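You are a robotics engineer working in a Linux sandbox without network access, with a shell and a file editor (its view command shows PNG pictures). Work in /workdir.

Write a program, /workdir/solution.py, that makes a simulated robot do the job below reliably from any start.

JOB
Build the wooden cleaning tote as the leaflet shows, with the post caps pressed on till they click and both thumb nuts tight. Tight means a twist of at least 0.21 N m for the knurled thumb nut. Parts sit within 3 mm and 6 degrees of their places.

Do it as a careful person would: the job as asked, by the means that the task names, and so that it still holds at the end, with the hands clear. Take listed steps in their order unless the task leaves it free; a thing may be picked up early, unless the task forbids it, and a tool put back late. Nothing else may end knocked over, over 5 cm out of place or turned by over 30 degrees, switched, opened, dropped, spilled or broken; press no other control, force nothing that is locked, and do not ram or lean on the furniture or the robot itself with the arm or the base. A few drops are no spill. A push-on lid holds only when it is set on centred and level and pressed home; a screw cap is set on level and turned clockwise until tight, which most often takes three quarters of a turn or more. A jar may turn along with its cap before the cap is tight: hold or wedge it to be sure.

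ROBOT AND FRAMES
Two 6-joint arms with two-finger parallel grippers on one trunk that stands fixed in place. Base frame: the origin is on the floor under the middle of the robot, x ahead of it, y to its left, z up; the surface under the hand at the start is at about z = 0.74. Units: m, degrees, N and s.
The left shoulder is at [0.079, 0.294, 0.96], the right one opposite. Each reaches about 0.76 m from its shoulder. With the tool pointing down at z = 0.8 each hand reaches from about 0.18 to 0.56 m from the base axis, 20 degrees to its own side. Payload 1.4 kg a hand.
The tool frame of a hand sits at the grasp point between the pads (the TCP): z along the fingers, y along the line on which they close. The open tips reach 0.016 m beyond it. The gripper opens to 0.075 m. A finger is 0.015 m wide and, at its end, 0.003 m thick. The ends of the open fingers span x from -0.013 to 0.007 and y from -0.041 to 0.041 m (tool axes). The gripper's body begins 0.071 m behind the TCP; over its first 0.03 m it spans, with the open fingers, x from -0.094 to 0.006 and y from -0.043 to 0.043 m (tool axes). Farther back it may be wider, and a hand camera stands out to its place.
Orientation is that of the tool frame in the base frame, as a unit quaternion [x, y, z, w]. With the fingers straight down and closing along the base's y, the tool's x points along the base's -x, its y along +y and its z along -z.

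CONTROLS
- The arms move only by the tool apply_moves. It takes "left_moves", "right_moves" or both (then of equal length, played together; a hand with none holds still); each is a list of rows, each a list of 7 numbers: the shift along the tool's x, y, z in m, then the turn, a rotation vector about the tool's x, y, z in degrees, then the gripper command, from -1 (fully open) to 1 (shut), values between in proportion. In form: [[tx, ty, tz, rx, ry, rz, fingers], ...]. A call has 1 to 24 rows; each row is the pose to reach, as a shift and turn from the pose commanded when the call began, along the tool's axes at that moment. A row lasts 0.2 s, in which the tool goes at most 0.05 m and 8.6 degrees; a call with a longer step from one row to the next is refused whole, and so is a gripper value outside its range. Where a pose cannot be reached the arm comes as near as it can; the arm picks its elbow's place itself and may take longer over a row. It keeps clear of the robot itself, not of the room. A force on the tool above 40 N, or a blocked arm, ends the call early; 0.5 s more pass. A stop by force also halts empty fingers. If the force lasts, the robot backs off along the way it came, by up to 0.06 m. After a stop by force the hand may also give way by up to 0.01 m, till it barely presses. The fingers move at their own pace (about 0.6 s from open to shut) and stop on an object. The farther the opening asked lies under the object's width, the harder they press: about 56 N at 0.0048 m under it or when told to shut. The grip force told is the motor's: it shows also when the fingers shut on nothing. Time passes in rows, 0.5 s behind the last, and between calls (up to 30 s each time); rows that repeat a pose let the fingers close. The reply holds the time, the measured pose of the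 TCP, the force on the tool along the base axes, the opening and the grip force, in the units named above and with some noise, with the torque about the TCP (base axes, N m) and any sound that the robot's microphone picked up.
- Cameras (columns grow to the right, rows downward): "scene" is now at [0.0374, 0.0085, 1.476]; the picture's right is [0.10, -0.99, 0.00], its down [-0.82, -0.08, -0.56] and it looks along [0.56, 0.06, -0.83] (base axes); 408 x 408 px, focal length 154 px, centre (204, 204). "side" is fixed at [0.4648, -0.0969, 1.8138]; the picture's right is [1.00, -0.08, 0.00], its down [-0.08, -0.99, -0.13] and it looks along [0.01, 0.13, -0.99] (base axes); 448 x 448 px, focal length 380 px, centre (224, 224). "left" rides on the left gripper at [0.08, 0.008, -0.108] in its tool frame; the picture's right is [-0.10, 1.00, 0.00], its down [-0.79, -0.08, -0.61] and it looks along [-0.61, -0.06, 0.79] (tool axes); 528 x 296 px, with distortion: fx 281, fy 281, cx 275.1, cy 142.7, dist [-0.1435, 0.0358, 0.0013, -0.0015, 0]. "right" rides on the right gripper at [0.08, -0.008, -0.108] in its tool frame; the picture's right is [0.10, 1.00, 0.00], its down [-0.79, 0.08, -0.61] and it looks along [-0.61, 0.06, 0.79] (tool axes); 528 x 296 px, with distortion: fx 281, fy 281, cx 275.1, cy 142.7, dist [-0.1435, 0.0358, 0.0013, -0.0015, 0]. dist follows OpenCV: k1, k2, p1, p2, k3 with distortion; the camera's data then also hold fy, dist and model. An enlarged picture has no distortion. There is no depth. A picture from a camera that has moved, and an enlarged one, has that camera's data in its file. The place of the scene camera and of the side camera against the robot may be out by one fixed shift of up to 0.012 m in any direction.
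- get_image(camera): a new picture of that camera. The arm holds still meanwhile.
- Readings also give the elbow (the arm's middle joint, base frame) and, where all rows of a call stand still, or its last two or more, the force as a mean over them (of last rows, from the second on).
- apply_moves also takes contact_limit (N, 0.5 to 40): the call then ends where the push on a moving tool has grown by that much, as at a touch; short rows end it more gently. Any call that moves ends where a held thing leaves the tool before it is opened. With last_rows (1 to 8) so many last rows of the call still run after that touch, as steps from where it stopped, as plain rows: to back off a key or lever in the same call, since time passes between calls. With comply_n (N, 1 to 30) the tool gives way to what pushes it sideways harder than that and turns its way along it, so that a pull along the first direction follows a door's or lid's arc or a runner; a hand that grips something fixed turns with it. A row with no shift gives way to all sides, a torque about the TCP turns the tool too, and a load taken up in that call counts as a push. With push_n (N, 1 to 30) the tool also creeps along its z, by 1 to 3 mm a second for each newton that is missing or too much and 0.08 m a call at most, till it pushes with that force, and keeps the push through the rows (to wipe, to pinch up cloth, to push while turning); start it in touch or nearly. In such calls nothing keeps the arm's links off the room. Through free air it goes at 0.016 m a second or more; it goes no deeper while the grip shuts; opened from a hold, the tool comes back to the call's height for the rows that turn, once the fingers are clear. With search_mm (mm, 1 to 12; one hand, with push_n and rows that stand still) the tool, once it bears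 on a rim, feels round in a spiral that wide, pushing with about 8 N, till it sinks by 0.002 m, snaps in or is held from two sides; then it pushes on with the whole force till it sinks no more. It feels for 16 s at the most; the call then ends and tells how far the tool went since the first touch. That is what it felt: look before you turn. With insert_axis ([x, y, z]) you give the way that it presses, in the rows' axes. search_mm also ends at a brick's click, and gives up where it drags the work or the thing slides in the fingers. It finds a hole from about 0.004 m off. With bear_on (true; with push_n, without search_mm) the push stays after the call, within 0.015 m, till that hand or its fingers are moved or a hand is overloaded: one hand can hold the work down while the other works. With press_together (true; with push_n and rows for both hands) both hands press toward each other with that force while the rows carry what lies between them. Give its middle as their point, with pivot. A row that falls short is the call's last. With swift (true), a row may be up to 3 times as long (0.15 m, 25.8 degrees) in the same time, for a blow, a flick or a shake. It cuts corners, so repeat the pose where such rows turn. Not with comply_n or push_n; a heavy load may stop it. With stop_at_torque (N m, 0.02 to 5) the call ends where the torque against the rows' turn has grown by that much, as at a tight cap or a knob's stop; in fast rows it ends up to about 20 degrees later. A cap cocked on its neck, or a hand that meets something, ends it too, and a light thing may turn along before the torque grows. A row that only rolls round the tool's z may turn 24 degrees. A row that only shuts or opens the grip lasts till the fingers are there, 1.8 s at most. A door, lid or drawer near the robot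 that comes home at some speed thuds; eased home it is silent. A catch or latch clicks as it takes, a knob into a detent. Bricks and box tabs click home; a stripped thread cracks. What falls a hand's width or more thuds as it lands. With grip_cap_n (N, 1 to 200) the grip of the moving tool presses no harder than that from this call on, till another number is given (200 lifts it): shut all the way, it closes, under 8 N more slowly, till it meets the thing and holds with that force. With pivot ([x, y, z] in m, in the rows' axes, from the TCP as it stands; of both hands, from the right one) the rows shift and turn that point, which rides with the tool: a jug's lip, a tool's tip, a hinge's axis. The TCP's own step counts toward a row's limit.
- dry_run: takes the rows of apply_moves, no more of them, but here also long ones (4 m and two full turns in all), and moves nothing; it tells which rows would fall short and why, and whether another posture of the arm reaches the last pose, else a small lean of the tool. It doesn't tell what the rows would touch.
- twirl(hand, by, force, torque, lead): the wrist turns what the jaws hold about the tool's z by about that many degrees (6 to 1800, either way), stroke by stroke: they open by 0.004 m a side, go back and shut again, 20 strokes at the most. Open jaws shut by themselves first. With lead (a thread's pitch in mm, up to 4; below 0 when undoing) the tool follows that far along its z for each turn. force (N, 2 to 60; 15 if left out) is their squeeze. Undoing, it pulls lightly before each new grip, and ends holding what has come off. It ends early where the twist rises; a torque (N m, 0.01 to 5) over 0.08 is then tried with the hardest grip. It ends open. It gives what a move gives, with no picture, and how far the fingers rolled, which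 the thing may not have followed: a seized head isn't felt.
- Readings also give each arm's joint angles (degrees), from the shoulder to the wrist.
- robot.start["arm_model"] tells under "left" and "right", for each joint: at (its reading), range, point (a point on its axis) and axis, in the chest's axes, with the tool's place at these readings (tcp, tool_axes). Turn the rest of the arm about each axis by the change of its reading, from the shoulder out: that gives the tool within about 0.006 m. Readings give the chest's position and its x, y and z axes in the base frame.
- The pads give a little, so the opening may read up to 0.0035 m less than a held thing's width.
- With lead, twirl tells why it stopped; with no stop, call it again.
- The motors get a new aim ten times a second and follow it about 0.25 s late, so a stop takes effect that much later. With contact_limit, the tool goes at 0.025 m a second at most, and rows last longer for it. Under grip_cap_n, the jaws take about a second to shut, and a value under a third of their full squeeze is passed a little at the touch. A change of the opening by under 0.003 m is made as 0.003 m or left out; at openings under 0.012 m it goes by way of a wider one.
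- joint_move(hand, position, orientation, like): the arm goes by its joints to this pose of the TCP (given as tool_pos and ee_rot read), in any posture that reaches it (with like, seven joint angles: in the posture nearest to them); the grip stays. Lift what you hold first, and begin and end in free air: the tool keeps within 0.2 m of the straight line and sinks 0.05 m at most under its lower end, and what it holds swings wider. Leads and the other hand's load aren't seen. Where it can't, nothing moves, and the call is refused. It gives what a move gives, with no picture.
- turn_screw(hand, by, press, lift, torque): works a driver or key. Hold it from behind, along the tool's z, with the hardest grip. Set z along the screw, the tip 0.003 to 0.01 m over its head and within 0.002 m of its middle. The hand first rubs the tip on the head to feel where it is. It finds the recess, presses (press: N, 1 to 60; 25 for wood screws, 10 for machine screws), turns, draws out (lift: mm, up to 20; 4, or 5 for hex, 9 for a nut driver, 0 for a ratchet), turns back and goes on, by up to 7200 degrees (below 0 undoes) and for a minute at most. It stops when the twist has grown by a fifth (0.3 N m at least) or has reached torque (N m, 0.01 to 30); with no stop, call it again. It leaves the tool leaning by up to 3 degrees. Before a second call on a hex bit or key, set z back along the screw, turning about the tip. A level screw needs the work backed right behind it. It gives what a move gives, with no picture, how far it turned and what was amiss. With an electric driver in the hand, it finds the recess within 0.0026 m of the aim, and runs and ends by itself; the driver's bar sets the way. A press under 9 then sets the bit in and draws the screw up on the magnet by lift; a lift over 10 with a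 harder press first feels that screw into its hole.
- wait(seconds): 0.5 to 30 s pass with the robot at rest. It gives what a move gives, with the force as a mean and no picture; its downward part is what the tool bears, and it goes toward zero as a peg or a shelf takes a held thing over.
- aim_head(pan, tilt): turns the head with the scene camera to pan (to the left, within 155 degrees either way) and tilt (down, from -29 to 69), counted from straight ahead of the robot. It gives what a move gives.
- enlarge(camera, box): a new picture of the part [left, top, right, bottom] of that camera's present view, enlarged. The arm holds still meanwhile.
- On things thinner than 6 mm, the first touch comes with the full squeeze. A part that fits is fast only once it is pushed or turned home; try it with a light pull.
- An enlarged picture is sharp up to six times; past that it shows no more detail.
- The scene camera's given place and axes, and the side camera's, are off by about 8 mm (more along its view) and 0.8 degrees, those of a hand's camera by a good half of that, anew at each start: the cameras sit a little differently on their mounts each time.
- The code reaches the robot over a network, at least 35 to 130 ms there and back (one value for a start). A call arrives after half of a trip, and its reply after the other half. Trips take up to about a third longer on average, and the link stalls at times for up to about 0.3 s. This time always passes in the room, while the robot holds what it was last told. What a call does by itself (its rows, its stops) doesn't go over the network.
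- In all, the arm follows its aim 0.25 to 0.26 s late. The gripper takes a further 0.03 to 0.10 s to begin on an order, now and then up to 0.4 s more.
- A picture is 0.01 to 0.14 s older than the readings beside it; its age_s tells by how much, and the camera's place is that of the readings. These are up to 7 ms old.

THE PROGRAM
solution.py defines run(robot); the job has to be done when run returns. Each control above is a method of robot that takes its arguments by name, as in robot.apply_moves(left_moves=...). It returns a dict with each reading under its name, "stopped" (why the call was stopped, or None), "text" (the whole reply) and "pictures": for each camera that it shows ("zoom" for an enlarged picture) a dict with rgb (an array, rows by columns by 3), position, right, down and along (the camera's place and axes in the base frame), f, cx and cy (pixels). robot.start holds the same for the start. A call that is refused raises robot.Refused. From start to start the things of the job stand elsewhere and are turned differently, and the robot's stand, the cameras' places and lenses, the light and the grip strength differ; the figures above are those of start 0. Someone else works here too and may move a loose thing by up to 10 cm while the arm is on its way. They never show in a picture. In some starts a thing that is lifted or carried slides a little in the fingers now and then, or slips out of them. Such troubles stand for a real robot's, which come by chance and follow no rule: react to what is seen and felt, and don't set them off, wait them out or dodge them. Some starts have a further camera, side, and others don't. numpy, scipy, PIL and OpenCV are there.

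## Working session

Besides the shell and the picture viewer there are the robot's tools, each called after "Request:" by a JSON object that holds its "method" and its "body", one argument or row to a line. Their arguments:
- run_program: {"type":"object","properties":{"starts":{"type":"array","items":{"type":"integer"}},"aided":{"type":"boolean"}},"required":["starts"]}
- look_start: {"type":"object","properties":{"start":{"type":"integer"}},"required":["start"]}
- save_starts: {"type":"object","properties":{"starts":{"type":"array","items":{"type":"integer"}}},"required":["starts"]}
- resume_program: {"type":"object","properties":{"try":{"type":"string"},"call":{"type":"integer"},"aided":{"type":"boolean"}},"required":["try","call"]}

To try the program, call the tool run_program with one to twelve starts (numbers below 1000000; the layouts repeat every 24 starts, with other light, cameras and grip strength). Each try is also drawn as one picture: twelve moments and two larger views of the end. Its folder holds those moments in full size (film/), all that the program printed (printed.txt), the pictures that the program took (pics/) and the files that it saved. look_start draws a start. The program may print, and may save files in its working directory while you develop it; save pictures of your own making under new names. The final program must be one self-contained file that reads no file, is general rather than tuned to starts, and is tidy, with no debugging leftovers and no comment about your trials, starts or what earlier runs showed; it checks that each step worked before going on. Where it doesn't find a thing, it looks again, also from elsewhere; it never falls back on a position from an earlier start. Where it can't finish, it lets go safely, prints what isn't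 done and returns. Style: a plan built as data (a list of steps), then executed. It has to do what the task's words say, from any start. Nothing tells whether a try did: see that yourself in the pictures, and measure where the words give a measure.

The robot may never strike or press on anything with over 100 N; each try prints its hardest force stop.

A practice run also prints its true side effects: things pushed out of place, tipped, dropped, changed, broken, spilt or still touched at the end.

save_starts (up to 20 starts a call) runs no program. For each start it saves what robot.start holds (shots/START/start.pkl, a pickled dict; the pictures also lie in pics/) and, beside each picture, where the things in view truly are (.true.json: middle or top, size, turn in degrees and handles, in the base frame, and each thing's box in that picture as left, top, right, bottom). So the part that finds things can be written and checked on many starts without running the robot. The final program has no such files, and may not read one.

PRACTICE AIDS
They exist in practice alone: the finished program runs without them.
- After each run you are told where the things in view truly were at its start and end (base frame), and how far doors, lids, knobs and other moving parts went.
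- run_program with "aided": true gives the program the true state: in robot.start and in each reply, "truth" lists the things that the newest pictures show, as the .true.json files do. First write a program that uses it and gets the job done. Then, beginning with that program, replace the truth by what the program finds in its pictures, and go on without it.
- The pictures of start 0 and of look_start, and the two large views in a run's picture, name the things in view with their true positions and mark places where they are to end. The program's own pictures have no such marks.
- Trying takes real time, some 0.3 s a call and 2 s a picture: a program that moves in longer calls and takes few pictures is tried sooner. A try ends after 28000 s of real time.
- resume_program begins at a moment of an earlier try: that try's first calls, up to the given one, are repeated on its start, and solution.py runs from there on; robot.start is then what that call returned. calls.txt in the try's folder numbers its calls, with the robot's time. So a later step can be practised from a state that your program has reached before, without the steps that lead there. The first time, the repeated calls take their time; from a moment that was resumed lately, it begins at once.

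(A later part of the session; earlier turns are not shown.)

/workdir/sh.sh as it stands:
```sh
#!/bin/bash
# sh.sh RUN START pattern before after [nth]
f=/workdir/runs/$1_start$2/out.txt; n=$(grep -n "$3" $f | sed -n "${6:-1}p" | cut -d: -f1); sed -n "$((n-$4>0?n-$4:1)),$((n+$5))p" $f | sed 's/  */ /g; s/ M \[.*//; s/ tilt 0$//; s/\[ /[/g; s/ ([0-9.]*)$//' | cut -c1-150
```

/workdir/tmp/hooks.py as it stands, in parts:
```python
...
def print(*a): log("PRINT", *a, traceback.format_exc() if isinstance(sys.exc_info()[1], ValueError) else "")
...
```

View /workdir/runs/026_start65/film.png

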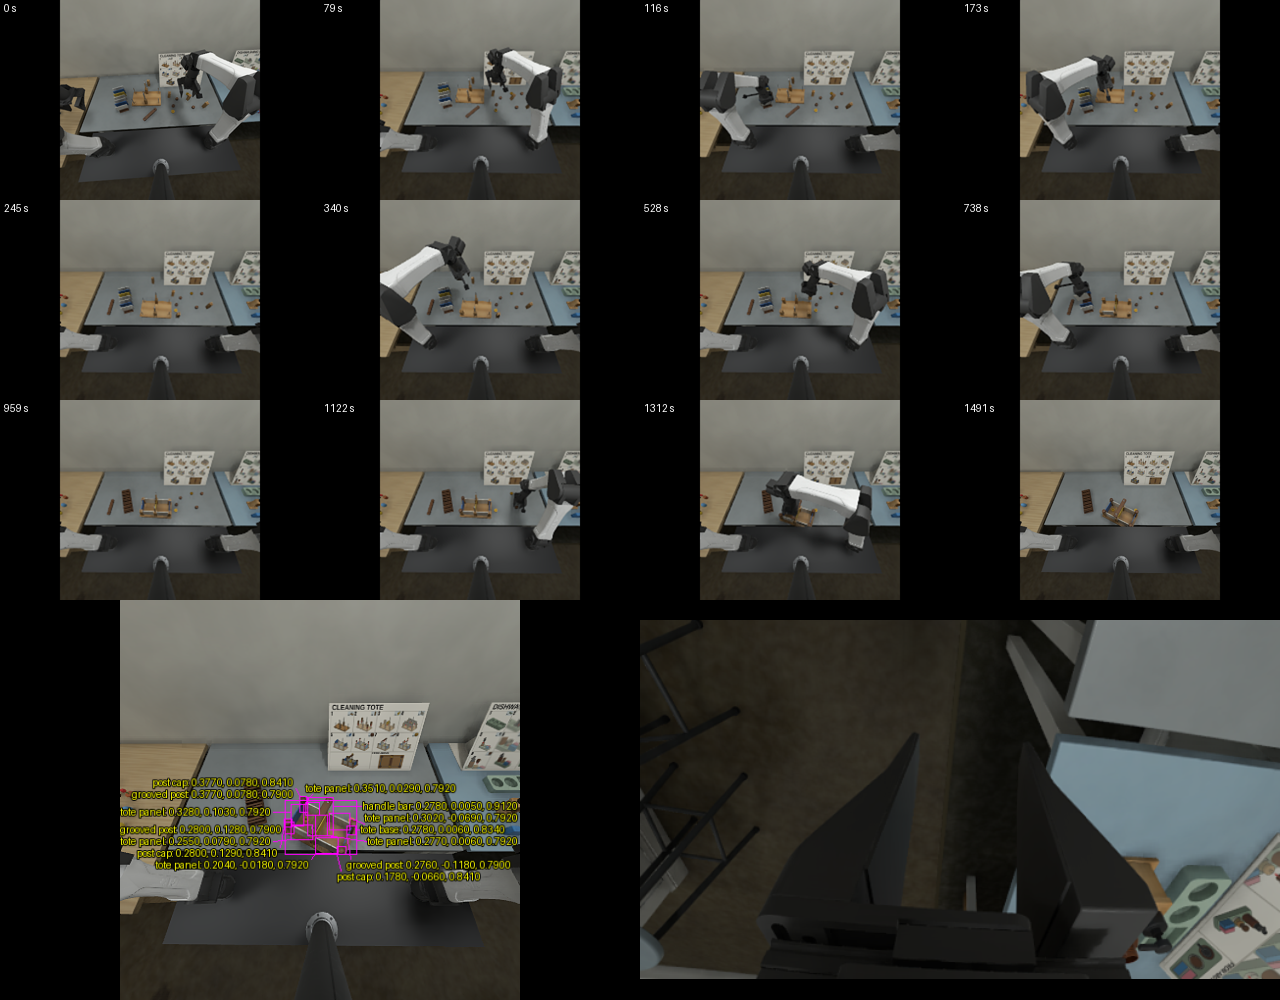

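```bash
cd /workdir && ./sh.sh 026 32 "hard to make out" 42 24 | grep -v "settle\|grip\|route\|REPLY"; echo ...; ./sh.sh 026 32 "does not run down" 14 40 | grep -v "settle\|grip\|route\|REPLY"
```

```text
[871 1351] turned False Mz 0.09 F [-7.2 1.7 1.3] lag 0.8 q6 85.3
[874 1358] turn_once False n22
[875 1358] see#323 base True s0.55 e410 su4 tier0/3 brown d [-2.1 2. -1.6 -0.1 0.2 0.4] 
[875 1358] see#324 nut True s0.79 e254 su23 tier0/1 yellow d [1.4 -1.2 0.7 0.3 0. -0.2] 
[875 1358] sight h 6.4 yaw -97.1 [383. 117.8]
[878 1366] turned False Mz 0.08 F [-10.3 3.6 -0.2] lag 0.7 q6 85.6
[881 1373] turn_once False n22
[882 1373] see#325 base True s0.57 e422 su4 tier0/3 brown d [-1.4 0.8 -1.9 -0.4 0.2 0.3] 
[882 1373] see#326 nut True s0.78 e248 su23 tier0/1 yellow d [1.2 -1.2 0.4 0.3 0. -0.2] 
[882 1373] sight h 5.9 yaw -97.0 [383.7 117.9]
[887 1384] turned False Mz -0.01 F [-2.3 1.5 -0.1] lag 0.9 q6 84.9
[890 1390] turn_once False n22
[891 1390] see#327 base True s0.52 e344 su1 tier0/3 brown d [1.4 -0.2 1.4 0.2 -0.2 -0.4] 
[891 1390] see#328 nut True s0.81 e262 su9 tier0/1 yellow d [-0.5 0.6 -1.4 -0.2 -0.1 -0. ] 
[891 1390] sight h 5.1 yaw -97.2 [383.5 117.9]
[894 1398] turned False Mz 0.09 F [-5.9 2.2 0.2] lag 0.6 q6 85.6
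[897 1405] turn_once False n22
[898 1405] see#329 base True s0.55 e389 su5 tier2/3 brown d [-2.8 1.2 -3.7 -0.9 0.3 0.8] 
[898 1405] see#330 nut False s0.63 e171 su68 tier0/2 yellow d [1.9 -2.3 1.4 0.7 0.1 -0.3] 
[900 1408] see#331 base True s0.53 e414 su1 tier0/1 brown d [0.1 -1.8 -0.7 -0.2 0.1 -0.1] 
[900 1408] see#332 nut True s0.87 e200 su8 tier1/2 yellow d [1.7 -2.5 1.7 0.7 0. 0. ] 
[901 1411] swing l p[359. 89. 1049.] q[-40. 15. 73. 79. -23. -52.]
[902 1411] see#333 base True s0.56 e325 su7 tier0/1 None d [2.9 -1.7 1.1 -0.1 -0.5 0.2] 
[902 1411] see#334 nut True s0.87 e204 su2 tier1/2 yellow d [-0.9 -0.7 -3.7 -0.2 -0.1 -0.2] 
[903 1414] swing l p[360. 155. 1039.] q[-25. 13. 76. 79. 2. 5.]
[904 1414] see#335 base True s0.62 e734 su12 tier0/1 brown d [0.6 -5.2 -1.5 -0.6 -0.2 -0.3] 
[904 1414] see#336 nut True s0.88 e218 su3 tier1/2 yellow d [-1.4 1.5 1.3 0.3 0.4 0.1] 
[904 1414] check_seat nut [-0.1 -0.7 3.7]
[904 1414] PRINT screw on the thumb nut 1: the nut is hard to make out 
[905 1416] recover missing []
[906 1419] swing l p[436. 110. 976.] q[-26. 34. 60. 81. -12. -64.]
[907 1419] see#337 base True s0.60 e346 su5 tier0/3 brown d [3.6 -1. 1.4 -0. -0.3 -0.2] 
[908 1419] see#338 base True s0.55 e503 su2 tier0/3 brown d [0.1 0.5 0.2 0.2 0.1 0.2] 
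[908 1419] see#339 nut True s0.84 e270 su21 tier0/1 yellow d [0.4 0.1 -2.5 -0.1 -0.1 -0.7] 
[908 1419] sight h 1.2 yaw -96.4 [385.2 117.4]
[912 1430] turned False Mz 0.03 F [3.5 -1.7 3. ] lag 1.0 q6 84.4
[915 1437] turn_once False n21
[916 1437] see#340 base True s0.56 e398 su3 tier0/3 brown d [1.6 -1.8 1.4 0.1 -0.2 0. ] 
[916 1437] see#341 nut True s0.86 e294 su5 tier0/1 yellow d [-0.2 0.2 -0.9 -0.4 -0.2 2.8] 
[916 1437] sight h 0.5 yaw -96.2 [384.3 117.2]
[920 1446] turned False Mz 0.08 F [-2.9 1.8 0.7] lag 1.3 q6 84.6
[923 1452] turn_once False n21
[924 1452] see#342 base True s0.54 e386 su0 tier0/3 brown d [-0.1 0. -0.4 0.1 0.1 0.1] 
[924 1452] see#343 nut True s0.83 e274 su1 tier0/1 yellow d [0.2 -0.2 0.1 -0.1 -0. -0.4] 
[924 1452] sight h 0.4 yaw -96.1 [384.3 117.1]
...
[944 1492] turned False Mz 0.04 F [7.1 -2.3 2.7] lag 0.6 q6 85.0
[947 1499] turn_once False n21
[948 1499] see#348 base True s0.60 e463 su2 tier0/3 brown d [-1.2 0.7 -1.5 0. 0.3 0.2] 
[948 1499] see#349 nut True s0.79 e255 su5 tier0/1 yellow d [0.6 -0.3 0.5 0. 0. -0.2] 
[948 1499] sight h 0.5 yaw -96.3 [384.8 117.5]
[950 1506] turned False Mz 0.13 F [4.1 -3. 1.5] lag 1.2 q6 84.8
[953 1512] turn_once False n21
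[954 1512] see#350 base True s0.60 e485 su2 tier0/3 brown d [-1.8 0.7 -1.4 -0. 0.1 -0.1] 
[954 1512] see#351 nut True s0.78 e246 su8 tier0/1 yellow d [0.7 -0.4 0.6 0.1 0.1 -0.2] 
[954 1512] sight h 0.6 yaw -96.5 [385.1 118. ]
[954 1512] PRINT screw on the thumb nut 1: the nut does not run down its stud 
[955 1515] recover missing []
[956 1516] swing l p[436. 110. 970.] q[-26. 35. 60. 83. -14. -72.]
[957 1516] see#352 base True s0.58 e401 su1 tier0/3 brown d [0.2 0.2 -0.8 -0.1 0. -0.1] 
[958 1516] see#353 base True s0.62 e653 su10 tier0/3 brown d [0.6 -1.5 0.5 -0.5 -0.3 -0.4] 
[958 1516] see#354 nut True s0.81 e259 su2 tier0/1 yellow d [0.2 0. 0.4 0. 0. -0.5] 
[958 1516] sight h 0.8 yaw -96.9 [384.1 117.8]
[962 1525] turned True Mz -0.05 F [0. 0.1 -0.5] lag 0.0 q6 -39.9
[967 1531] prove True Mz 0.53 F [0.6 -1.6 -0.1] lag 3.2 q6 -35.5
[969 1533] turn_once True n22
[970 1535] STEP screw on the thumb nut 2 real 2547 cpu 215
[970 1535] carry inf None
[970 1535] ferry nut [348.9 -224.8] 0.3 right [310. -110.]
[971 1541] swing l p[77. 514. 978.] q[85. -1. 106. 78. 0. 0.]
[972 1546] swing r p[348. -224. 809.] q[12. 23. 117. 37. -0. 29.]
[973 1546] see#355 nut True s0.86 e159 su2 tier0/1 yellow d [-2.5 0.1 -0.6 -0.1 0.4 0.1] 
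[974 1546] see#356 nut True s0.79 e308 su1 tier0/1 yellow d [-0. 0. -0.1 -0.1 -0.1 0. ] 
[979 1552] see#357 nut True s0.77 e263 su2 tier0/3 yellow d [-0.5 -0. -1.7 -0.4 -0.2 -0. ] 
[981 1554] see#358 nut True s0.72 e232 su0 tier0/3 yellow d [-0. -0. 0. -0. 0. 0.] 
[982 1558] swing r p[312. -107. 814.] q[34. 25. 113. 38. -0. 35.]
[983 1558] see#359 nut True s0.77 e263 su0 tier0/3 yellow d [0. 0. -0. -0. 0. 0.] 
[990 1566] see#360 nut True s0.80 e278 su1 tier0/1 yellow d [-0.1 -0. 1. 0.1 -0. -0. ] 
[990 1566] carry 0.0 left
[992 1573] swing r p[80. -514. 981.] q[-87. -5. 110. 72. -0. 2.]
[994 1584] swing l p[316. -112. 814.] q[-62. 57. 59. 66. 1. 86.]
```

```bash
cd /workdir && ./sh.sh 026 61 "do not get to the nut" 14 90 | grep -v "route\|REPLY"
```

```text
[979 1637] prove True Mz 0.45 F [2.3 -0.6 4.8] lag 3.3 q6 -54.8
[981 1639] grip 49.9
[981 1639] turn_once True n22
[982 1641] STEP screw on the thumb nut 2 real 2786 cpu 314
[982 1641] carry inf None
[982 1641] ferry nut [427.8 -223.1] 0.3 right [370. -85.]
[983 1648] swing l p[81. 512. 979.] q[84. -3. 109. 76. -1. -3.]
[984 1652] swing r p[427. -223. 810.] q[8. 41. 88. 54. -1. 24.]
[985 1652] see#387 nut True s0.81 e148 su3 tier0/1 yellow d [0.4 2.3 -0.2 0.2 -0.1 0.2] 
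[986 1652] see#388 nut True s0.74 e275 su2 tier0/1 yellow d [0.2 0. 0.2 -0.1 0. 0. ] 
[987 1653] settle True [-1.9 0.1 0.2]
[993 1660] settle False [-2.9 -0.3 -5. ]
[993 1660] PRINT screw on the thumb nut 2: the fingers do not get to the nut 
[994 1664] recover missing []
[994 1664] carry inf None
[994 1664] ferry nut [427.8 -223.1] 0.3 right [370. -85.]
[995 1666] swing r p[429. -227. 811.] q[11. 42. 86. 56. -0. -3.]
[996 1666] see#389 nut True s0.86 e161 su2 tier0/1 yellow d [1. 0.7 -0.6 0. -0.1 0.1] 
[997 1666] see#390 nut True s0.78 e293 su2 tier0/1 yellow d [0.5 0.1 0.2 -0. -0.1 -0. ] 
[999 1669] settle True [0.2 -0.4 1. ]
[1003 1674] settle True [0.2 0.3 -0.7]
[1004 1675] grip 26.9
[1005 1675] see#391 nut True s0.78 e260 su1 tier0/3 yellow d [0.3 -0.2 0.9 0.2 0.5 0. ] 
[1007 1678] see#392 nut True s0.76 e248 su0 tier0/3 yellow d [0.1 0. -0.1 -0.1 -0.1 0. ] 
[1008 1682] PRINT screw on the thumb nut 2: the arm was stopped in row 14 (right hand): the held thing left the tool; the commanded pose is now the me
[1009 1683] grip 16.0
[1011 1691] swing r p[81. -512. 979.] q[-84. -1. 106. 81. -1. 0.]
[1019 1691] see#393 base True s0.68 e2841 su9 tier0/3 brown d [-0.2 2. 0.8 0.3 0.3 -0.5] 
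[1019 1691] see#394 rack True s0.78 e2048 su1 tier0/1 None d [-0. 0. -0. -0. 0. 0.] 
[1019 1691] find leaflet False
[1019 1691] see#395 nut True s0.80 e105 su0 tier0/1 yellow d [-0. -0. -0. 0. -0. 0.] 
[1019 1691] find nut True [376.5 -83.3 747.4]
[1019 1691] survey missing []
[1019 1691] recover missing []
[1019 1691] carry 0.0 left
[1021 1710] swing l p[376. -83. 807.] q[-57. 58. 58. 65. -0. 92.]
[1022 1710] see#396 nut True s0.85 e150 su1 tier0/1 yellow d [-0. 2.3 0.8 0.3 0.1 -0.2] 
[1022 1710] see#397 base True s0.84 e320 su2 tier0/1 blue d [-0. 0.1 -0.6 -0.2 -0.1 -0.1] 
[1023 1710] see#398 nut True s0.70 e255 su3 tier0/1 yellow d [-0.8 0.2 1.1 0.1 0.1 0.1] 
[1023 1710] settle True [0.7 1.4 5.1]
[1029 1718] settle False [-0.5 -0.5 -1. ]
[1030 1719] grip 25.9
[1031 1719] see#399 nut True s0.69 e206 su2 tier0/3 yellow d [-0.4 -0. 1.7 0.4 0.4 0. ] 
[1033 1721] see#400 nut True s0.83 e283 su0 tier0/3 yellow d [0. -0. -0. -0. 0. -0.] 
[1035 1730] .37 [1.7 1.2 39.4] lag [-1.1 1. -4.2] F [4.1 -3.2 2. ]
[1035 1730] swing l p[360. 157. 977.] q[-19. 10. 95. 75. -0. -101.]
[1036 1730] see#401 base True s0.64 e980 su3 tier0/3 brown d [1. -0.7 1.2 -0.3 -0.2 0.1] 
[1037 1730] see#402 nut True s0.80 e165 su23 tier0/3 yellow d [-0.9 0. -1.1 -0. -0.3 0. ] 
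[1037 1730] see#403 base True s0.63 e1216 su1 tier0/3 brown d [0.3 -0.3 0.2 -0.1 -0.1 -0. ] 
[1038 1734] .3 [-0.3 -1.4 27.1] lag [1.4 -0.3 -1.5] F [1.6 -0.2 1.5]
[1039 1735] .1 [0.5 -1.2 26.5] lag [2.3 0.1 -2.1] F [-3.3 1. -0.4]
[1040 1736] .1 [-0.3 -0.6 25.5] lag [2.5 -0.3 -1.8] F [-2. 0.2 -0.1]
[1040 1736] settle True [-0.6 0.3 0. -0.6 0.3 0. ]
[1041 1737] .2 [-0.1 0.9 17.9] lag [-1. -0. -0.3] F [-0.1 -0.7 1.8]
[1041 1737] settle True [0.9 0.1 0.3 0.9 0.1 0.3]
[1042 1737] see#404 nut True s0.81 e164 su1 tier0/3 yellow d [0.1 -0. -0.2 -0. -0.2 0. ] 
[1042 1737] see#405 base True s0.62 e1135 su0 tier0/3 brown d [0. 0.1 -0.1 -0.1 0. -0. ] 
[1043 1739] .1 [0.1 0.6 14.3] lag [-1.4 0.2 -0. ] F [0.1 -0.2 1.3]
[1044 1740] .1 [0.2 -1.2 11.9] lag [-0.1 0.3 1.8] F [4.2 -1.4 1.3]
[1045 1740] .1 [-0.7 0.4 12.5] lag [-0.9 -0.5 2.4] F [1.5 -0.8 -0.8]
[1046 1741] .1 [0.3 -0.3 12.6] lag [-0.5 -0. 3. ] F [0.6 1.4 -4.6]
[1046 1741] settle True [-0.4 -0.3 -0.9 -0.4 -0.3 -0.9]
[1047 1743] .4 [0.1 -0.8 7.3] lag [0.2 -0.1 0.5] F [0.7 -0.1 1.5]
[1047 1743] lower nut True 7.3
[1049 1750] .30 [-1.4 0.6 8. ] lag [-1.2 -1.6 -3.1] F [4. -1.9 3.5]
[1050 1751] .2 [-1.8 0.4 8. ] lag [-1.1 -1.8 1.9] F [-1.5 0.3 -1.1]
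[1051 1752] grip 49.9
[1054 1762] swing l p[361. 157. 978.] q[-18. 11. 93. 76. -0. -100.]
[1055 1762] see#406 base True s0.61 e942 su1 tier0/3 wood d [-0.2 -0.7 -0.2 -0. -0.1 -0. ] 
[1056 1762] see#407 base True s0.58 e1355 su0 tier0/3 wood d [0. -0.1 0.1 0. -0. -0.1] 
[1056 1762] see#408 nut True s0.76 e241 su2 tier0/1 yellow d [0.9 -0. 0.9 0.4 0.1 0.1] 
[1056 1762] sight h 9.0 yaw -92.4 [413.3 155. ]
[1057 1766] settle True [-1.3 0.2 0.4]
[1061 1770] settle False [-1.2 0.1 -1.9]
[1062 1771] grip 25.9
[1064 1779] turned False Mz 0.12 F [5.5 -4.4 2.4] lag 1.0 q6 102.0
[1066 1780] grip 49.9
[1068 1788] turn_once False n30
[1069 1788] see#409 base True s0.58 e1107 su0 tier0/3 brown d [1.2 -1.1 -0.2 -0.1 0. -0.1] 
[1069 1788] see#410 nut True s0.72 e219 su4 tier0/1 yellow d [-0.2 -0. -1.2 -0.2 -0.2 0.1] 
[1069 1788] sight h 7.9 yaw -92.5 [413.2 154.7]
[1070 1789] settle True [0.5 0.5 0.6]
[1071 1791] grip 25.9
[1073 1798] turned False Mz 0.04 F [2.8 -3.1 3.1] lag 0.5 q6 102.2
[1075 1800] grip 49.9
[1077 1807] turn_once False n30
[1078 1807] see#411 base True s0.57 e1100 su0 tier0/3 brown d [0.2 -0.2 -0.2 -0. 0. -0.1] 
[1078 1807] see#412 nut True s0.74 e223 su4 tier0/1 yellow d [0. -0.2 -1. -0.1 -0. -0. ] 
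[1078 1807] sight h 7.1 yaw -92.6 [413.2 154.6]
[1079 1809] settle True [0.2 -0.5 0.8]
[1080 1810] grip 25.9
[1082 1817] turned False Mz 0.10 F [4.8 -2.1 3.6] lag 0.6 q6 102.0
[1084 1819] grip 49.9
[1086 1826] turn_once False n30
[1087 1826] see#413 base True s0.58 e1123 su0 tier0/3 brown d [-0.7 -0.6 -0.2 -0.1 -0.1 0.1] 
[1087 1826] see#414 nut True s0.75 e229 su2 tier0/1 yellow d [-0.1 0. -0.9 -0. -0. 0. ] 
```

```bash
cd /workdir && grep -n "find cap\|hemmed\|ferry cap\|stand" runs/026_start30/out.txt | head -20 | cut -c1-170; ./sh.sh 026 30 "out of reach" 8 14; cat tmp/off.py; ls runs | grep "start6$"
```

```text
27:[  11   11]  find cap True [ 277.6 -283.3  751.5] (1.1)
29:[  11   11]  find cap True [ 428.  -205.6  751.5] (1.1)
31:[  11   11]  find cap True [ 492.6 -401.4  751.4] (1.0)
32:[  11   11]  find cap False  (0.7)
34:[  11   11]  find cap True [579.5 -45.3 754.5] (5.7)
310:[ 238  393]  hemmed_in [('bar', array([253.,  53.]))] (4.5)
777:[ 601  930]  ferry cap [575.2 -49.7] inf None None (0.3)
778:[ 601  930]  ferry cap [ 487.4 -405.2] 1.3 right [ 270. -135.] (0.9)
841:[ 657 1018]  ferry cap [575.  -49.9] inf None None (0.3)
845:[ 658 1020]  ferry cap [575.  -49.9] inf None None (0.3)
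849:[ 659 1021]  ferry cap [575.  -49.9] inf None None (0.3)
853:[ 660 1022]  ferry cap [575.  -49.9] inf None None (0.3)
857:[ 661 1024]  ferry cap [575.  -49.9] inf None None (0.3)
861:[ 662 1025]  ferry cap [575.  -49.9] inf None None (0.3)
865:[ 663 1026]  ferry cap [575.  -49.9] inf None None (0.3)
869:[ 664 1027]  ferry cap [575.  -49.9] inf None None (0.3)
873:[ 665 1029]  ferry cap [575.  -49.9] inf None None (0.3)
877:[ 666 1030]  ferry cap [575.  -49.9] inf None None (0.3)
881:[ 667 1031]  ferry cap [575.  -49.9] inf None None (0.2)
885:[ 668 1032]  ferry cap [575.  -49.9] inf None None (0.2)
[653 1011] .2 [-1.3 0.4 0.8] lag [-1.5 0.8 -20. ] F [2. -0.4 8.8]
[654 1012] REPLY apply_moves None ['heard: snap']
[654 1012] .2 [-0.8 0.3 -0.7] lag [-1.2 1.1 -21.5] F [0.4 -1.6 8.6]
[655 1014] .7 [-0.4 -0.2 1. ] lag [-0.7 1.2 -0.4] F [-3.2 1.1 -0.3]
[656 1016] grip 43.6
[657 1018] STEP put in the post cap 4 real 1721 cpu 149
[657 1018] carry inf None
[657 1018] ferry cap [575. -49.9] inf None None
[657 1018] PRINT put in the post cap 4: a cap is out of reach 
[658 1020] recover missing []
[658 1020] carry inf None
[658 1020] ferry cap [575. -49.9] inf None None
[658 1020] PRINT put in the post cap 4: a cap is out of reach 
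[659 1021] recover missing []
[659 1021] carry inf None
[659 1021] ferry cap [575. -49.9] inf None None
[659 1021] PRINT put in the post cap 4: a cap is out of reach 
[660 1022] recover missing []
[660 1022] carry inf None
[660 1022] ferry cap [575. -49.9] inf None None
[660 1022] PRINT put in the post cap 4: a cap is out of reach 
[661 1024] recover missing []
[661 1024] carry inf None
import glob,pickle,sys,time,os
exec(''.join(open(f).read() for f in sorted(glob.glob('/workdir/src/*.py'))))
np.set_printoptions(precision=1,suppress=True,linewidth=200)
sys.path.insert(0,'/workdir')
class R: pass
def world(s):
    """world from the true state saved for a start, or from the survey of run 007"""
    f=f'/workdir/tmp/W{s}.pkl'
    if not os.path.exists(f):
        import json
        from PIL import Image
        d=[d for d in sorted(glob.glob(f'/workdir/runs/*_start{s}')) if len(glob.glob(d+'/pics/*zoom.json'))>=8][-1];W=World()
        data=stitch([{**json.load(open(g)),'rgb':np.array(Image.open(g[:-4]+'png').convert('RGB'))} for g in sorted(glob.glob(d+'/pics/*zoom.json'))[:8]])
        W.head=Camera(W.belief,W.floor,camera_pose(data),spread((6,6,9),.6));pic=Picture(data,W.head);W.map_table(pic);W.find_lost(pic)
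        [W.observe(pic,p) for p in W.all('panel')]
        pickle.dump([(t.kind,t.T,t.colour,t.parent is not None, KINDS[t.kind].rests.index(t.rest) if 0 else 0) for t in W.things[:-1]]+[W.table_edges],open(f,'wb'))
    D=pickle.load(open(f,'rb'));W=World();W.table_edges=D[-1]
    for t,(k,T,c,ok,_) in zip(W.things,D[:-1]):
        t.colour=c
        if ok and k!='panel': t.attach(W.table,T,spread(1,1))
    r=R();r.start=pickle.load(open('/workdir/shots/0/start.pkl','rb'))
    arms=[Arm(r,W,x) for x in SIDES]
    return W,arms,Planner(W,arms)
007_start6
015_start6
018_start6
020_start6
022_start6
```

```bash
cd /workdir && cat src/10_kin*
```

```text
# -------------------------------------------------------------- kinematics

SIDES = {"left": 1, "right": -1}
UPPER_ARM, FOREARM, ELBOW_OFFSET, WRIST = 0.264, 0.245, 0.06, 0.0738
TOOL = shift(0.044, 0, 0.1663)
JOINT_AXES = "zyyyxz"
JOINT_LOW = np.array([-125, -45, 32, -87, -70, -115]) * DEG
JOINT_HIGH = np.array([125, 100, 170, 87, 70, 115]) * DEG
JOINT_SPARE = np.array([8, 8, 14, 8, 8, 8]) * DEG
JOINT_EASE = np.array([20, 15, 28, 10, 30, 20]) * DEG


def chain(side, q):
    """The frames of the six joints and of the tool, for one posture or many."""
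    links = (shift(0.06, 0.3 * SIDES[side], 0.96), shift(0.02), shift(z=UPPER_ARM),
             shift(-ELBOW_OFFSET, 0, FOREARM), shift(z=WRIST), np.eye(4))
    frames, T = [], np.eye(4)
    for k, (link, axis) in enumerate(zip(links, JOINT_AXES)):
        T = T @ link @ turn(axis, q[..., k])
        frames.append(T)
    return frames + [T @ TOOL]


def forward(side, q):
    return chain(side, q)[-1]


def backward(side, T):
    """The elbow-up posture for tool poses T; not a number where out of reach."""
    w = (T @ inverse(TOOL))[..., :3, 3] - (0.06, 0.3 * SIDES[side], 0.96)
    q1 = np.arctan2(w[..., 1], w[..., 0])
    local = turn("z", -q1) @ T
    pitch = np.arctan2(local[..., 0, 2], local[..., 2, 2]) % (2 * np.pi)
    q5 = -np.arcsin(np.clip(local[..., 1, 2], -1, 1))
    q6 = np.arctan2(local[..., 1, 0], local[..., 1, 1])
    r = norm(w[..., :2]) - 0.02 - WRIST * np.sin(pitch)
    z = w[..., 2] - WRIST * np.cos(pitch)
    lower = np.hypot(FOREARM, ELBOW_OFFSET)
    cosine = (r * r + z * z - UPPER_ARM ** 2 - lower ** 2) / (2 * UPPER_ARM * lower)
    bend = np.arccos(np.where(np.abs(cosine) < 1, cosine, np.nan))
    q2 = np.arctan2(r, z) - np.arctan2(lower * np.sin(bend), UPPER_ARM + lower * np.cos(bend))
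    q3 = bend + np.arctan2(ELBOW_OFFSET, FOREARM)
    return np.stack([q1, q2, q3, pitch - q2 - q3, q5, q6], -1)


def strain(q):
    """How near postures come to the ends of the joints' ranges; infinite beyond them."""
    spare = np.minimum(q - JOINT_LOW, JOINT_HIGH - q) / JOINT_EASE
    cost = 2 * np.maximum(1 - spare, 0) ** 2 + 5 * np.maximum(1 - 2 * spare, 0) ** 2
    return np.where((spare > 0.1).all(-1), cost.sum(-1), np.inf)


def joint_twists(side, q):
    """The twist of the tool, in its own axes, for a turn of each joint."""
    frames = chain(side, q)
    back = inverse(frames[-1])
    return np.stack([adjoint(back @ F)[:, 3 + "xyz".index(a)] for F, a in zip(frames, JOINT_AXES)], 1)


def pointing(p, yaw, tilt=0.0):
    """A tool pose at p: fingers down and leaning by tilt towards yaw, the camera behind them."""
    p = np.asarray(p)
    return shift(p[..., 0], p[..., 1], p[..., 2]) @ turn("z", yaw) @ turn("y", np.pi - np.asarray(tilt))
```

```bash
cd /workdir && sed -n 24,40p runs/026_start30/out.txt | cut -c1-160; grep -n "see#.* cap" runs/026_start30/out.txt | head -30 | cut -c1-130; f=$(sed -n 33p runs/026_start30/out.txt | grep -o "see#[0-9]*" | tr -d 'see#'); python3 -c "
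import cv2
im=cv2.imread('runs/026_start30/o%04d.jpg'%$f);print(im.shape);cv2.imwrite('tmp/m.png',im)"
```

```text
[  11   11]   see#9 nut True s0.87 e106 su0 tier0/1 yellow d [ 0.2 -0.1 -0.3  0.   0.1  0. ] 
[  11   11]  find nut True [ 338.2 -446.5  748.1] (0.3)
[  11   11]   see#10 cap True s0.88 e138 su0 tier0/1 brown d [ 0.1 -0.  -0.2 -0.  -0.   0. ] 
[  11   11]  find cap True [ 277.6 -283.3  751.5] (1.1)
[  11   11]   see#11 cap True s0.83 e123 su0 tier0/1 brown d [ 0.1 -0.  -0.1 -0.  -0.   0. ] 
[  11   11]  find cap True [ 428.  -205.6  751.5] (1.1)
[  11   11]   see#12 cap True s0.85 e113 su0 tier0/1 brown d [ 0.1 -0.1 -0.2 -0.  -0.   0. ] 
[  11   11]  find cap True [ 492.6 -401.4  751.4] (1.0)
[  11   11]  find cap False  (0.7)
[  11   11]   see#13 cap True s0.67 e74 su0 tier0/3 white d [ 0.   0.  -0.   0.1 -0.  -0. ] 
[  11   11]  find cap True [579.5 -45.3 754.5] (5.7)
[  11   11]   see#14 panel True s0.88 e256 su4 tier0/1 white d [-0.5  0.4 -0.2  0.7  0.5 -0.5] 
[  11   11]   see#15 panel True s0.89 e268 su3 tier0/1 blue d [-0.5  0.2 -0.3  0.6  0.5 -0.4] 
[  11   11]   see#16 panel True s0.92 e287 su1 tier0/1 yellow d [-0.4  0.2 -0.1  0.6  0.2 -0.3] 
[  11   11]   see#17 panel True s0.89 e282 su1 tier0/1 white d [-0.3  0.2 -0.2  0.5  0.1 -0.2] 
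[  11   11]   see#18 panel True s0.90 e292 su1 tier0/1 white d [-0.3  0.2 -0.2  0.4  0.1 -0.2] 
[  11   11]   see#19 panel True s0.92 e308 su0 tier0/1 blue d [-0.3  0.1 -0.1  0.2  0.  -0.1] 
26:[  11   11]   see#10 cap True s0.88 e138 su0 tier0/1 brown d [ 0.1 -0.  -0.2 -0.  -0.   0. ] 
28:[  11   11]   see#11 cap True s0.83 e123 su0 tier0/1 brown d [ 0.1 -0.  -0.1 -0.  -0.   0. ] 
30:[  11   11]   see#12 cap True s0.85 e113 su0 tier0/1 brown d [ 0.1 -0.1 -0.2 -0.  -0.   0. ] 
33:[  11   11]   see#13 cap True s0.67 e74 su0 tier0/3 white d [ 0.   0.  -0.   0.1 -0.  -0. ] 
115:[  86  161]   see#46 cap True s0.76 e115 su4 tier0/1 brown d [ 0.3  0.2 -0.3  0.  -0.1 -0. ] 
695:[ 539  854]   see#206 cap True s0.75 e154 su4 tier0/1 brown d [-2.8 -0.9 -2.5 -0.3  0.4  0.1] 
697:[ 540  854]   see#208 cap True s0.74 e301 su1 tier0/1 brown d [-0.1 -0.1  0.2  0.  -0.1  0. ] 
701:[ 545  860]   see#209 cap True s0.90 e311 su1 tier0/1 brown d [-1.  -0.  -0.4  0.3  0.2  0. ] 
702:[ 547  862]   see#210 cap True s0.79 e257 su1 tier0/3 brown d [ 0.1  0.  -0.2  0.1 -0.   0. ] 
707:[ 550  866]   see#212 cap True s0.88 e195 su1 tier0/1 brown d [ 0.2  0.  -0.3 -0.  -0.1  0. ] 
715:[ 555  872]   see#214 cap True s0.83 e178 su0 tier0/3 brown d [-0. -0.  0.  0.  0. -0.] 
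737:[ 571  894]   see#216 cap True s0.75 e153 su5 tier0/1 brown d [-2.2 -3.8 -0.4 -0.6  0.3 -0.2] 
739:[ 572  894]   see#218 cap True s0.75 e307 su4 tier0/1 brown d [-0.3 -0.2  0.6 -0.   0.1 -0. ] 
743:[ 577  900]   see#219 cap True s0.82 e285 su1 tier0/3 brown d [-1.6  0.   0.3  0.3  0.3  0. ] 
744:[ 579  902]   see#220 cap True s0.77 e252 su1 tier0/3 brown d [ 0.1  0.  -0.1  0.  -0.2  0. ] 
749:[ 582  908]   see#222 cap True s0.85 e206 su0 tier0/3 brown d [ 0.   0.  -0.1  0.   0.1 -0. ] 
760:[ 590  916]   see#224 cap True s0.85 e204 su0 tier0/3 brown d [ 0.1 -0.  -0.1 -0.  -0.   0. ] 
781:[ 604  938]   see#226 cap True s0.75 e151 su3 tier0/1 brown d [-0.9 -2.8 -2.  -0.2  0.1 -0.2] 
782:[ 605  938]   see#227 cap True s0.72 e286 su1 tier0/1 brown d [-0.   0.  -0.  -0.1 -0.1  0. ] 
786:[ 610  944]   see#228 cap True s0.87 e316 su0 tier0/1 brown d [-0.3  0.  -0.4 -0.3 -0.2 -0. ] 
787:[ 612  947]   see#229 cap True s0.75 e250 su0 tier0/3 brown d [ 0.1  0.  -0.2  0.  -0.1 -0. ] 
790:[ 614  952]   see#230 cap True s0.85 e313 su0 tier0/3 brown d [ 0.  0. -0.  0.  0.  0.] 
793:[ 620  960]   see#231 cap True s0.78 e295 su3 tier0/1 brown d [-1.1 -0.1  0.5  0.4 -0.2 -0.1] 
799:[ 625  976]   see#232 cap True s0.81 e173 su1 tier0/1 brown d [-2.4  1.   1.2  0.1  0.3 -0.1] 
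802:[ 626  976]   see#235 cap True s0.79 e339 su9 tier0/1 brown d [-0.1  0.4  0.7  0.3  0.1 -0. ] 
806:[ 631  982]   see#236 cap True s0.93 e340 su1 tier0/1 brown d [ 0.7 -0.1  1.1  0.1  0.3  0. ] 
807:[ 633  985]   see#237 cap True s0.87 e298 su0 tier0/1 brown d [-0.1 -0.   0.1  0.  -0.1  0. ] 
812:[ 637  992]   see#239 cap True s0.76 e165 su1 tier0/3 brown d [ 0.1  0.  -0.3 -0.  -0.  -0. ] 
819:[ 641  998]   see#241 cap True s0.79 e170 su0 tier0/3 brown d [ 0.1 -0.  -0.1 -0.   0.1 -0. ] 
(689, 1450, 3)
```

View /workdir/tmp/m.png

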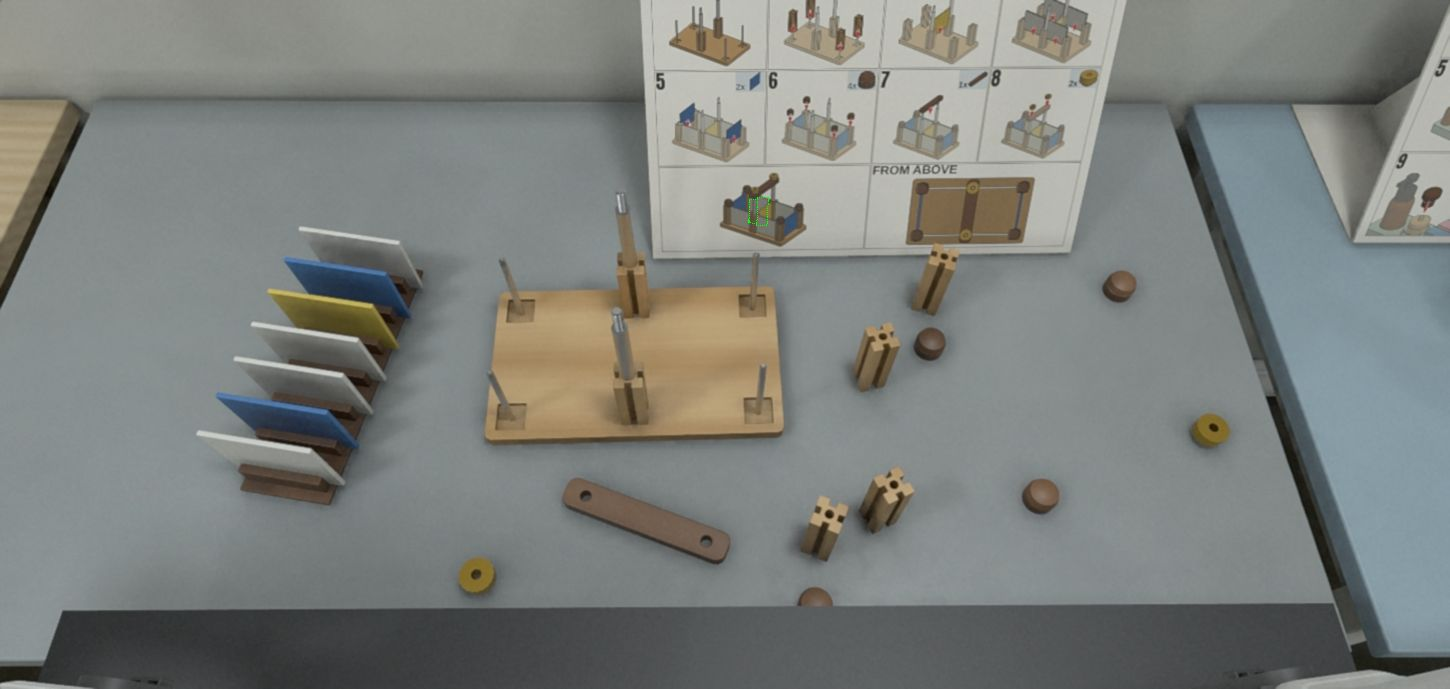

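```bash
cd /workdir && for d in runs/02[3-6]_start*; do echo "${d##*/} $(grep -m1 -B1 'find leaflet' $d/out.txt | tr -s ' ' | cut -c1-70 | sed 's/^\[[^]]*\]//' | tr '\n' ' ')"; done; cat tmp/f1.py tmp/f3.py
```

```text
023_start12  see#2 leaflet True s0.85 e428 su4 tier0/1 None d [-0.7 0. 1.3  find leaflet True [ 600.5 -265.5 740.8] (4.0) 
023_start13  see#2 leaflet True s0.80 e542 su8 tier0/1 None d [3. 0.3 1.3   find leaflet True [487. -71.9 740.5] (6.2) 
023_start14  see#2 leaflet True s0.92 e449 su6 tier0/1 None d [-0.8 0. 1.5  find leaflet True [ 613.6 -175.5 740.6] (4.4) 
023_start15  see#2 leaflet True s0.91 e500 su12 tier0/1 None d [-0.9 0.1 1  find leaflet True [ 560. -282.7 739.9] (4.5) 
023_start16  see#2 leaflet True s0.93 e426 su5 tier0/1 None d [-0.7 -0. 1.  find leaflet True [ 658.5 -190.4 738.6] (3.6) 
023_start17  see#2 leaflet True s0.93 e476 su8 tier0/1 None d [-0.2 0. 0.4  find leaflet True [ 605.9 -245.3 739.7] (4.7) 
024_start28  see#2 leaflet True s0.87 e391 su4 tier0/1 None d [-0.4 0. 0.7   find leaflet True [ 645.7 -287.2 739.9] (3.3) 
024_start36  see#2 leaflet True s0.85 e437 su3 tier0/1 None d [-0.4 0. 0.7  find leaflet True [ 582.2 -250.1 742.5] (5.0) 
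024_start37  see#2 leaflet True s0.84 e522 su5 tier0/1 None d [-0.3 0. 0.6  find leaflet True [499. -56.8 739.4] (5.5) 
024_start38  see#2 leaflet True s0.91 e451 su5 tier0/1 None d [-1. 0.1 1.4  find leaflet True [ 617.7 -203. 739.9] (3.9) 
024_start39  see#2 leaflet True s0.94 e524 su15 tier0/1 None d [-0.4 0. 0.  find leaflet True [ 563.8 -289.1 740.3] (5.2) 
024_start41  see#2 leaflet True s0.90 e455 su7 tier0/1 None d [-0.8 0. 1.4  find leaflet True [ 602.1 -238.6 739.2] (4.5) 
025_start18  find base True [493.9 182.4 741.4] (12.0)  find leaflet False (3.9) 
025_start19  find base True [667.3 48.7 740.4] (10.3)  find leaflet False (3.8) 
025_start20  find base True [438.8 113.7 740.1] (10.0)  find leaflet False (6.1) 
025_start21  find base True [519.2 79.4 740.9] (12.4)  find leaflet False (2.5) 
025_start22  find base True [478.5 21.1 737.6] (10.9)  find leaflet False (4.2) 
025_start23  find base True [472.7 121. 738.9] (11.3)  find leaflet False (4.5) 
026_start24  find base True [559.4 193.7 739.3] (9.5)  find leaflet False (3.7) 
026_start25  find base True [491.2 89.7 740.7] (10.1)  find leaflet False (2.5) 
026_start26  find base True [397.2 -5.5 739.4] (9.6)  find leaflet False (3.4) 
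026_start27  find base True [478.7 6.3 740.4] (11.4)  find leaflet False (4.5) 
026_start29  find base True [414.4 154.5 740.9] (11.6)  find leaflet False (5.0) 
026_start30  find base True [412.6 71.8 741. ] (10.7)  find leaflet False (4.1) 
026_start31  find base True [517.3 31.1 741. ] (12.3)  find leaflet False (2.8) 
026_start32  find base True [563.3 160.4 738.7] (10.2)  find leaflet False (3.1) 
026_start45  find base True [515. 86.2 740.3] (9.1)  find leaflet False (2.0) 
026_start46  find base True [471.6 34.7 740.2] (11.0)  find leaflet False (3.8) 
026_start61  find base True [325.3 108.3 740.4] (8.8)  find leaflet False (5.6) 
026_start65  find base True [464.8 97.8 741.1] (8.0)  find leaflet False (3.9) 
exec(open('/workdir/tmp/off.py').read())
import json
from PIL import Image
def head(run):
    d='/workdir/runs/'+run; W=World()
    data=stitch([{**json.load(open(g)),'rgb':np.array(Image.open(g[:-4]+'png').convert('RGB'))} for g in sorted(glob.glob(d+'/pics/*zoom.json'))[:8]])
    W.head=Camera(W.belief,W.floor,camera_pose(data),spread((6,6,9),.6));pic=Picture(data,W.head);W.map_table(pic)
    return W,pic,data
if __name__=='__main__':
    W,pic,data=head(sys.argv[1])
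    print('cast',W.head.cast*100)
    im=np.clip(data['rgb'],0,255).astype(np.uint8)[:,:,::-1].copy()
    m=pic.painted(KINDS['rack'].colours)
    im2=im.copy(); im2[m>0]=(0,0,255)
    seeds=W.seeds(pic,'rack',0,.05); print(np.array(seeds)*1e3)
    cv2.imwrite('/workdir/tmp/m.jpg',cv2.resize(np.vstack([im,im2]),None,fx=.6,fy=.6))
    print(W.table_edges[:,2].shape)
exec(open('/workdir/tmp/f1.py').read().split("if __name__")[0])
import re
runs={}
for d in sorted(glob.glob('/workdir/runs/*_start*')):
    z=sorted(glob.glob(d+'/pics/*zoom.json'))
    if len(z)>=8 and int(d.split('/')[-1][:3])>=7: runs[int(d.split('start')[1])]=d.split('/')[-1]
part=int(sys.argv[1])
for s,r in sorted(runs.items())[part::2]:
    if len(sys.argv)>2 and str(s) not in sys.argv[2:]: continue
    t=time.process_time(); W,pic,data=head(r); W.find_lost(pic); [W.observe(pic,p) for p in W.all('panel') if W.rack.known()]
    old=[(m[0],np.array(m[1].split(),float)) for m in re.findall(r'find (\w+) True \[(.*?)\]',open(f'/workdir/runs/{r}/out.txt').read().split('STEP calib')[0])]
    new=[(t.kind,t.world()[:3,3]*1e3) for t in W.things if t.parent is W.table]
    diff=[(k,p[:2].round()) for k,p in new if not any(k==j and norm((p-q)[:2])<5 for j,q in old)]
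    ys=np.linspace(-.8,.8,161); on=ys[W.on_table(np.c_[ys*0+.45,ys])]
    print(s,'y %.2f %.2f'%(on[0],on[-1]),'missing',[t.kind for t in W.missing()],'new',diff,''.join((p.colour or '?')[0] for p in W.all('panel')),'%.0fs'%(time.process_time()-t),flush=True)
```

```bash
cd /workdir && ./sh.sh 026 24 "did not stay" 12 14 | grep -v "route"; echo -----; ./sh.sh 026 27 "did not stay" 12 14 | grep -v "route"; echo ----; ./sh.sh 026 46 "has been moved" 6 16 | grep -v route
```

```text
[656 983] see#237 cap True s0.74 e292 su1 tier0/1 brown d [-0.1 0.3 -0.1 0. 0.1 0. ] 
[658 986] settle True [-1.4 0. -1.5]
[664 993] settle False [0. 0.2 -0.8]
[665 994] grip 26.4
[666 994] see#238 cap True s0.74 e255 su0 tier0/3 brown d [0.4 -0.1 0.4 -0. 0.3 -0. ] 
[668 997] see#239 cap True s0.79 e292 su0 tier0/3 brown d [0. 0. -0. -0.1 -0.1 0. ] 
[669 1002] swing l p[528. 139. 812.] q[-20. 41. 91. 22. -8. -21.]
[670 1002] see#240 cap True s0.82 e308 su0 tier0/3 brown d [0. -0. -0. 0. 0. -0.] 
[671 1004] settle True [-1. 0.9 -1. -1.1 1. -1. ]
[673 1006] grip 50.3
[675 1008] see cap None
[675 1008] PRINT put in the post cap 2: the cap did not stay where it was set down 
[676 1012] recover missing []
[676 1012] carry 0.1 left
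[677 1017] swing l p[531. 141. 809.] q[-13. 59. 55. 69. 1. -92.]
[678 1017] see#242 cap True s0.76 e143 su2 tier0/1 brown d [1.4 -1. -1.2 0.1 0. -0. ] 
[678 1017] see#243 base True s0.71 e544 su3 tier0/3 wood d [-1.3 -0.4 0.2 0.1 0.3 0.2] 
[679 1017] see#244 cap True s0.77 e323 su1 tier0/1 brown d [0. -0.2 0.4 0.1 0.1 -0. ] 
[680 1018] settle True [-0.9 -0. 3.8]
[682 1022] settle True [0.3 0.2 -0.2]
[683 1024] grip 26.2
[684 1024] see#245 cap True s0.87 e305 su2 tier0/1 brown d [-0.8 -0.1 1.4 0.4 -0. 0. ] 
[686 1026] see#246 cap True s0.82 e278 su1 tier0/3 brown d [0.1 -0. -0.2 -0.1 -0. 0. ] 
[687 1032] .20 [-0.9 -0.6 37.8] lag [-0.4 0.9 -6. ] F [2. -1.1 0.3]
-----
[615 867] see#230 cap True s0.68 e251 su4 tier0/1 brown d [-0.2 0.1 0.3 -0.2 0.2 0. ] 
[617 870] settle True [0.5 0. 2.2]
[619 873] settle True [-0.8 -0.4 -0.3]
[620 874] grip 26.5
[621 874] see#231 cap True s0.63 e195 su0 tier0/3 brown d [-0.7 0. -0.1 -0.3 0.4 0. ] 
[623 876] see#232 cap True s0.79 e288 su0 tier0/3 brown d [-0.1 -0. -0. -0. 0.2 -0. ] 
[625 887] swing r p[493. 61. 810.] q[44. 59. 56. 42. 20. 43.]
[626 887] see#233 cap True s0.77 e281 su1 tier0/3 brown d [0.1 0. -0.1 0.1 -0.1 -0. ] 
[630 892] settle False [-0.9 -0.1 -3. -0.9 -0.1 -3. ]
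[632 894] grip 50.3
[634 896] see cap None
[634 896] PRINT put in the post cap 3: the cap did not stay where it was set down 
[635 898] recover missing []
[635 898] carry 0.0 left
[637 906] swing r p[76. -515. 977.] q[-86. -4. 110. 75. 1. 3.]
[639 913] swing l p[489. 66. 806.] q[-25. 56. 62. 65. -4. -97.]
[640 913] see#235 cap True s0.85 e180 su2 tier0/1 brown d [-3.1 -1.5 0. 0. 0.2 -0.1] 
[640 913] see#236 base True s0.75 e676 su8 tier0/1 wood d [3.3 -0.6 -0.8 0.2 -0. 0. ] 
[641 913] see#237 cap True s0.81 e355 su3 tier0/1 brown d [-0.1 -0.1 0.5 -0.1 0.1 0. ] 
[642 914] settle True [1.3 0.2 3.1]
[648 921] settle False [-0.9 1.3 -1.3]
[649 922] grip 26.1
[650 922] see#238 cap True s0.91 e334 su2 tier0/1 brown d [1. -0.1 1.8 0. 0.2 0. ] 
[652 924] see#239 cap True s0.84 e293 su0 tier0/3 brown d [0.1 0. -0.1 -0. -0.1 0. ] 
----
[81 148] swing l p[334. 92. 807.] q[-43. 31. 106. 41. -0. 51.]
[82 148] see#43 bar False s0.07 e-101 su3 tier0/3 white d [-3.1 -0.4 -1.2 -0.2 0.3 0.3] 
[82 148] see#44 base True s0.80 e473 su3 tier0/1 wood d [1.1 -2.1 -0.7 0. -0.2 -0.3] 
[82 148] see#45 post True s0.83 e556 su6 tier0/1 wood d [1.1 -1. 0.8 -0.1 0.1 -0. ] 
[82 148] see nut None
[82 148] PRINT set the base within reach: something has been moved 
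[85 159] swing l p[77. 512. 979.] q[86. -4. 108. 74. 1. 1.]
[93 159] see#47 base True s0.81 e2082 su49 tier0/1 wood d [3.5 -1.6 0.1 -0. -0. -0.7] 
[93 159] see#48 rack True s0.68 e2038 su5 tier0/3 None d [2.3 -1.3 0.4 -0.1 -0.1 0.3] 
[93 159] see#49 post True s0.82 e505 su0 tier0/1 wood d [0. -0. -0. 0. 0. -0.] 
[93 159] see#50 post True s0.88 e495 su0 tier0/1 wood d [0. -0. -0.1 0. -0. 0. ] 
[93 159] see#51 post True s0.78 e474 su0 tier0/1 wood d [0. 0. 0. 0. 0. 0.1] 
[93 159] see#52 post True s0.79 e442 su0 tier0/1 wood d [0. 0. -0. -0. 0. -0.] 
[93 159] see#53 nut True s0.82 e111 su0 tier0/1 yellow d [0. 0. -0. 0. -0. -0.] 
[93 159] see#54 nut True s0.80 e102 su0 tier0/1 yellow d [0. 0. -0. -0. -0. 0.] 
[93 159] see#55 cap True s0.86 e129 su0 tier0/1 brown d [0.1 -0.1 -0.2 -0. -0. 0. ] 
[93 159] see#56 cap True s0.86 e123 su0 tier0/1 brown d [0.1 -0. -0.1 0. -0. 0. ] 
[93 159] see#57 cap True s0.80 e129 su0 tier0/1 brown d [0. -0. -0.1 -0. -0.1 0. ] 
[93 159] see#58 cap True s0.85 e119 su0 tier0/1 brown d [0.1 -0. -0.1 -0. -0. 0. ] 
[93 159] find leaflet False
[93 159] see#59 bar True s0.86 e331 su0 tier0/1 brown d [0. 0. -0.1 0. 0. -0. ] 
```

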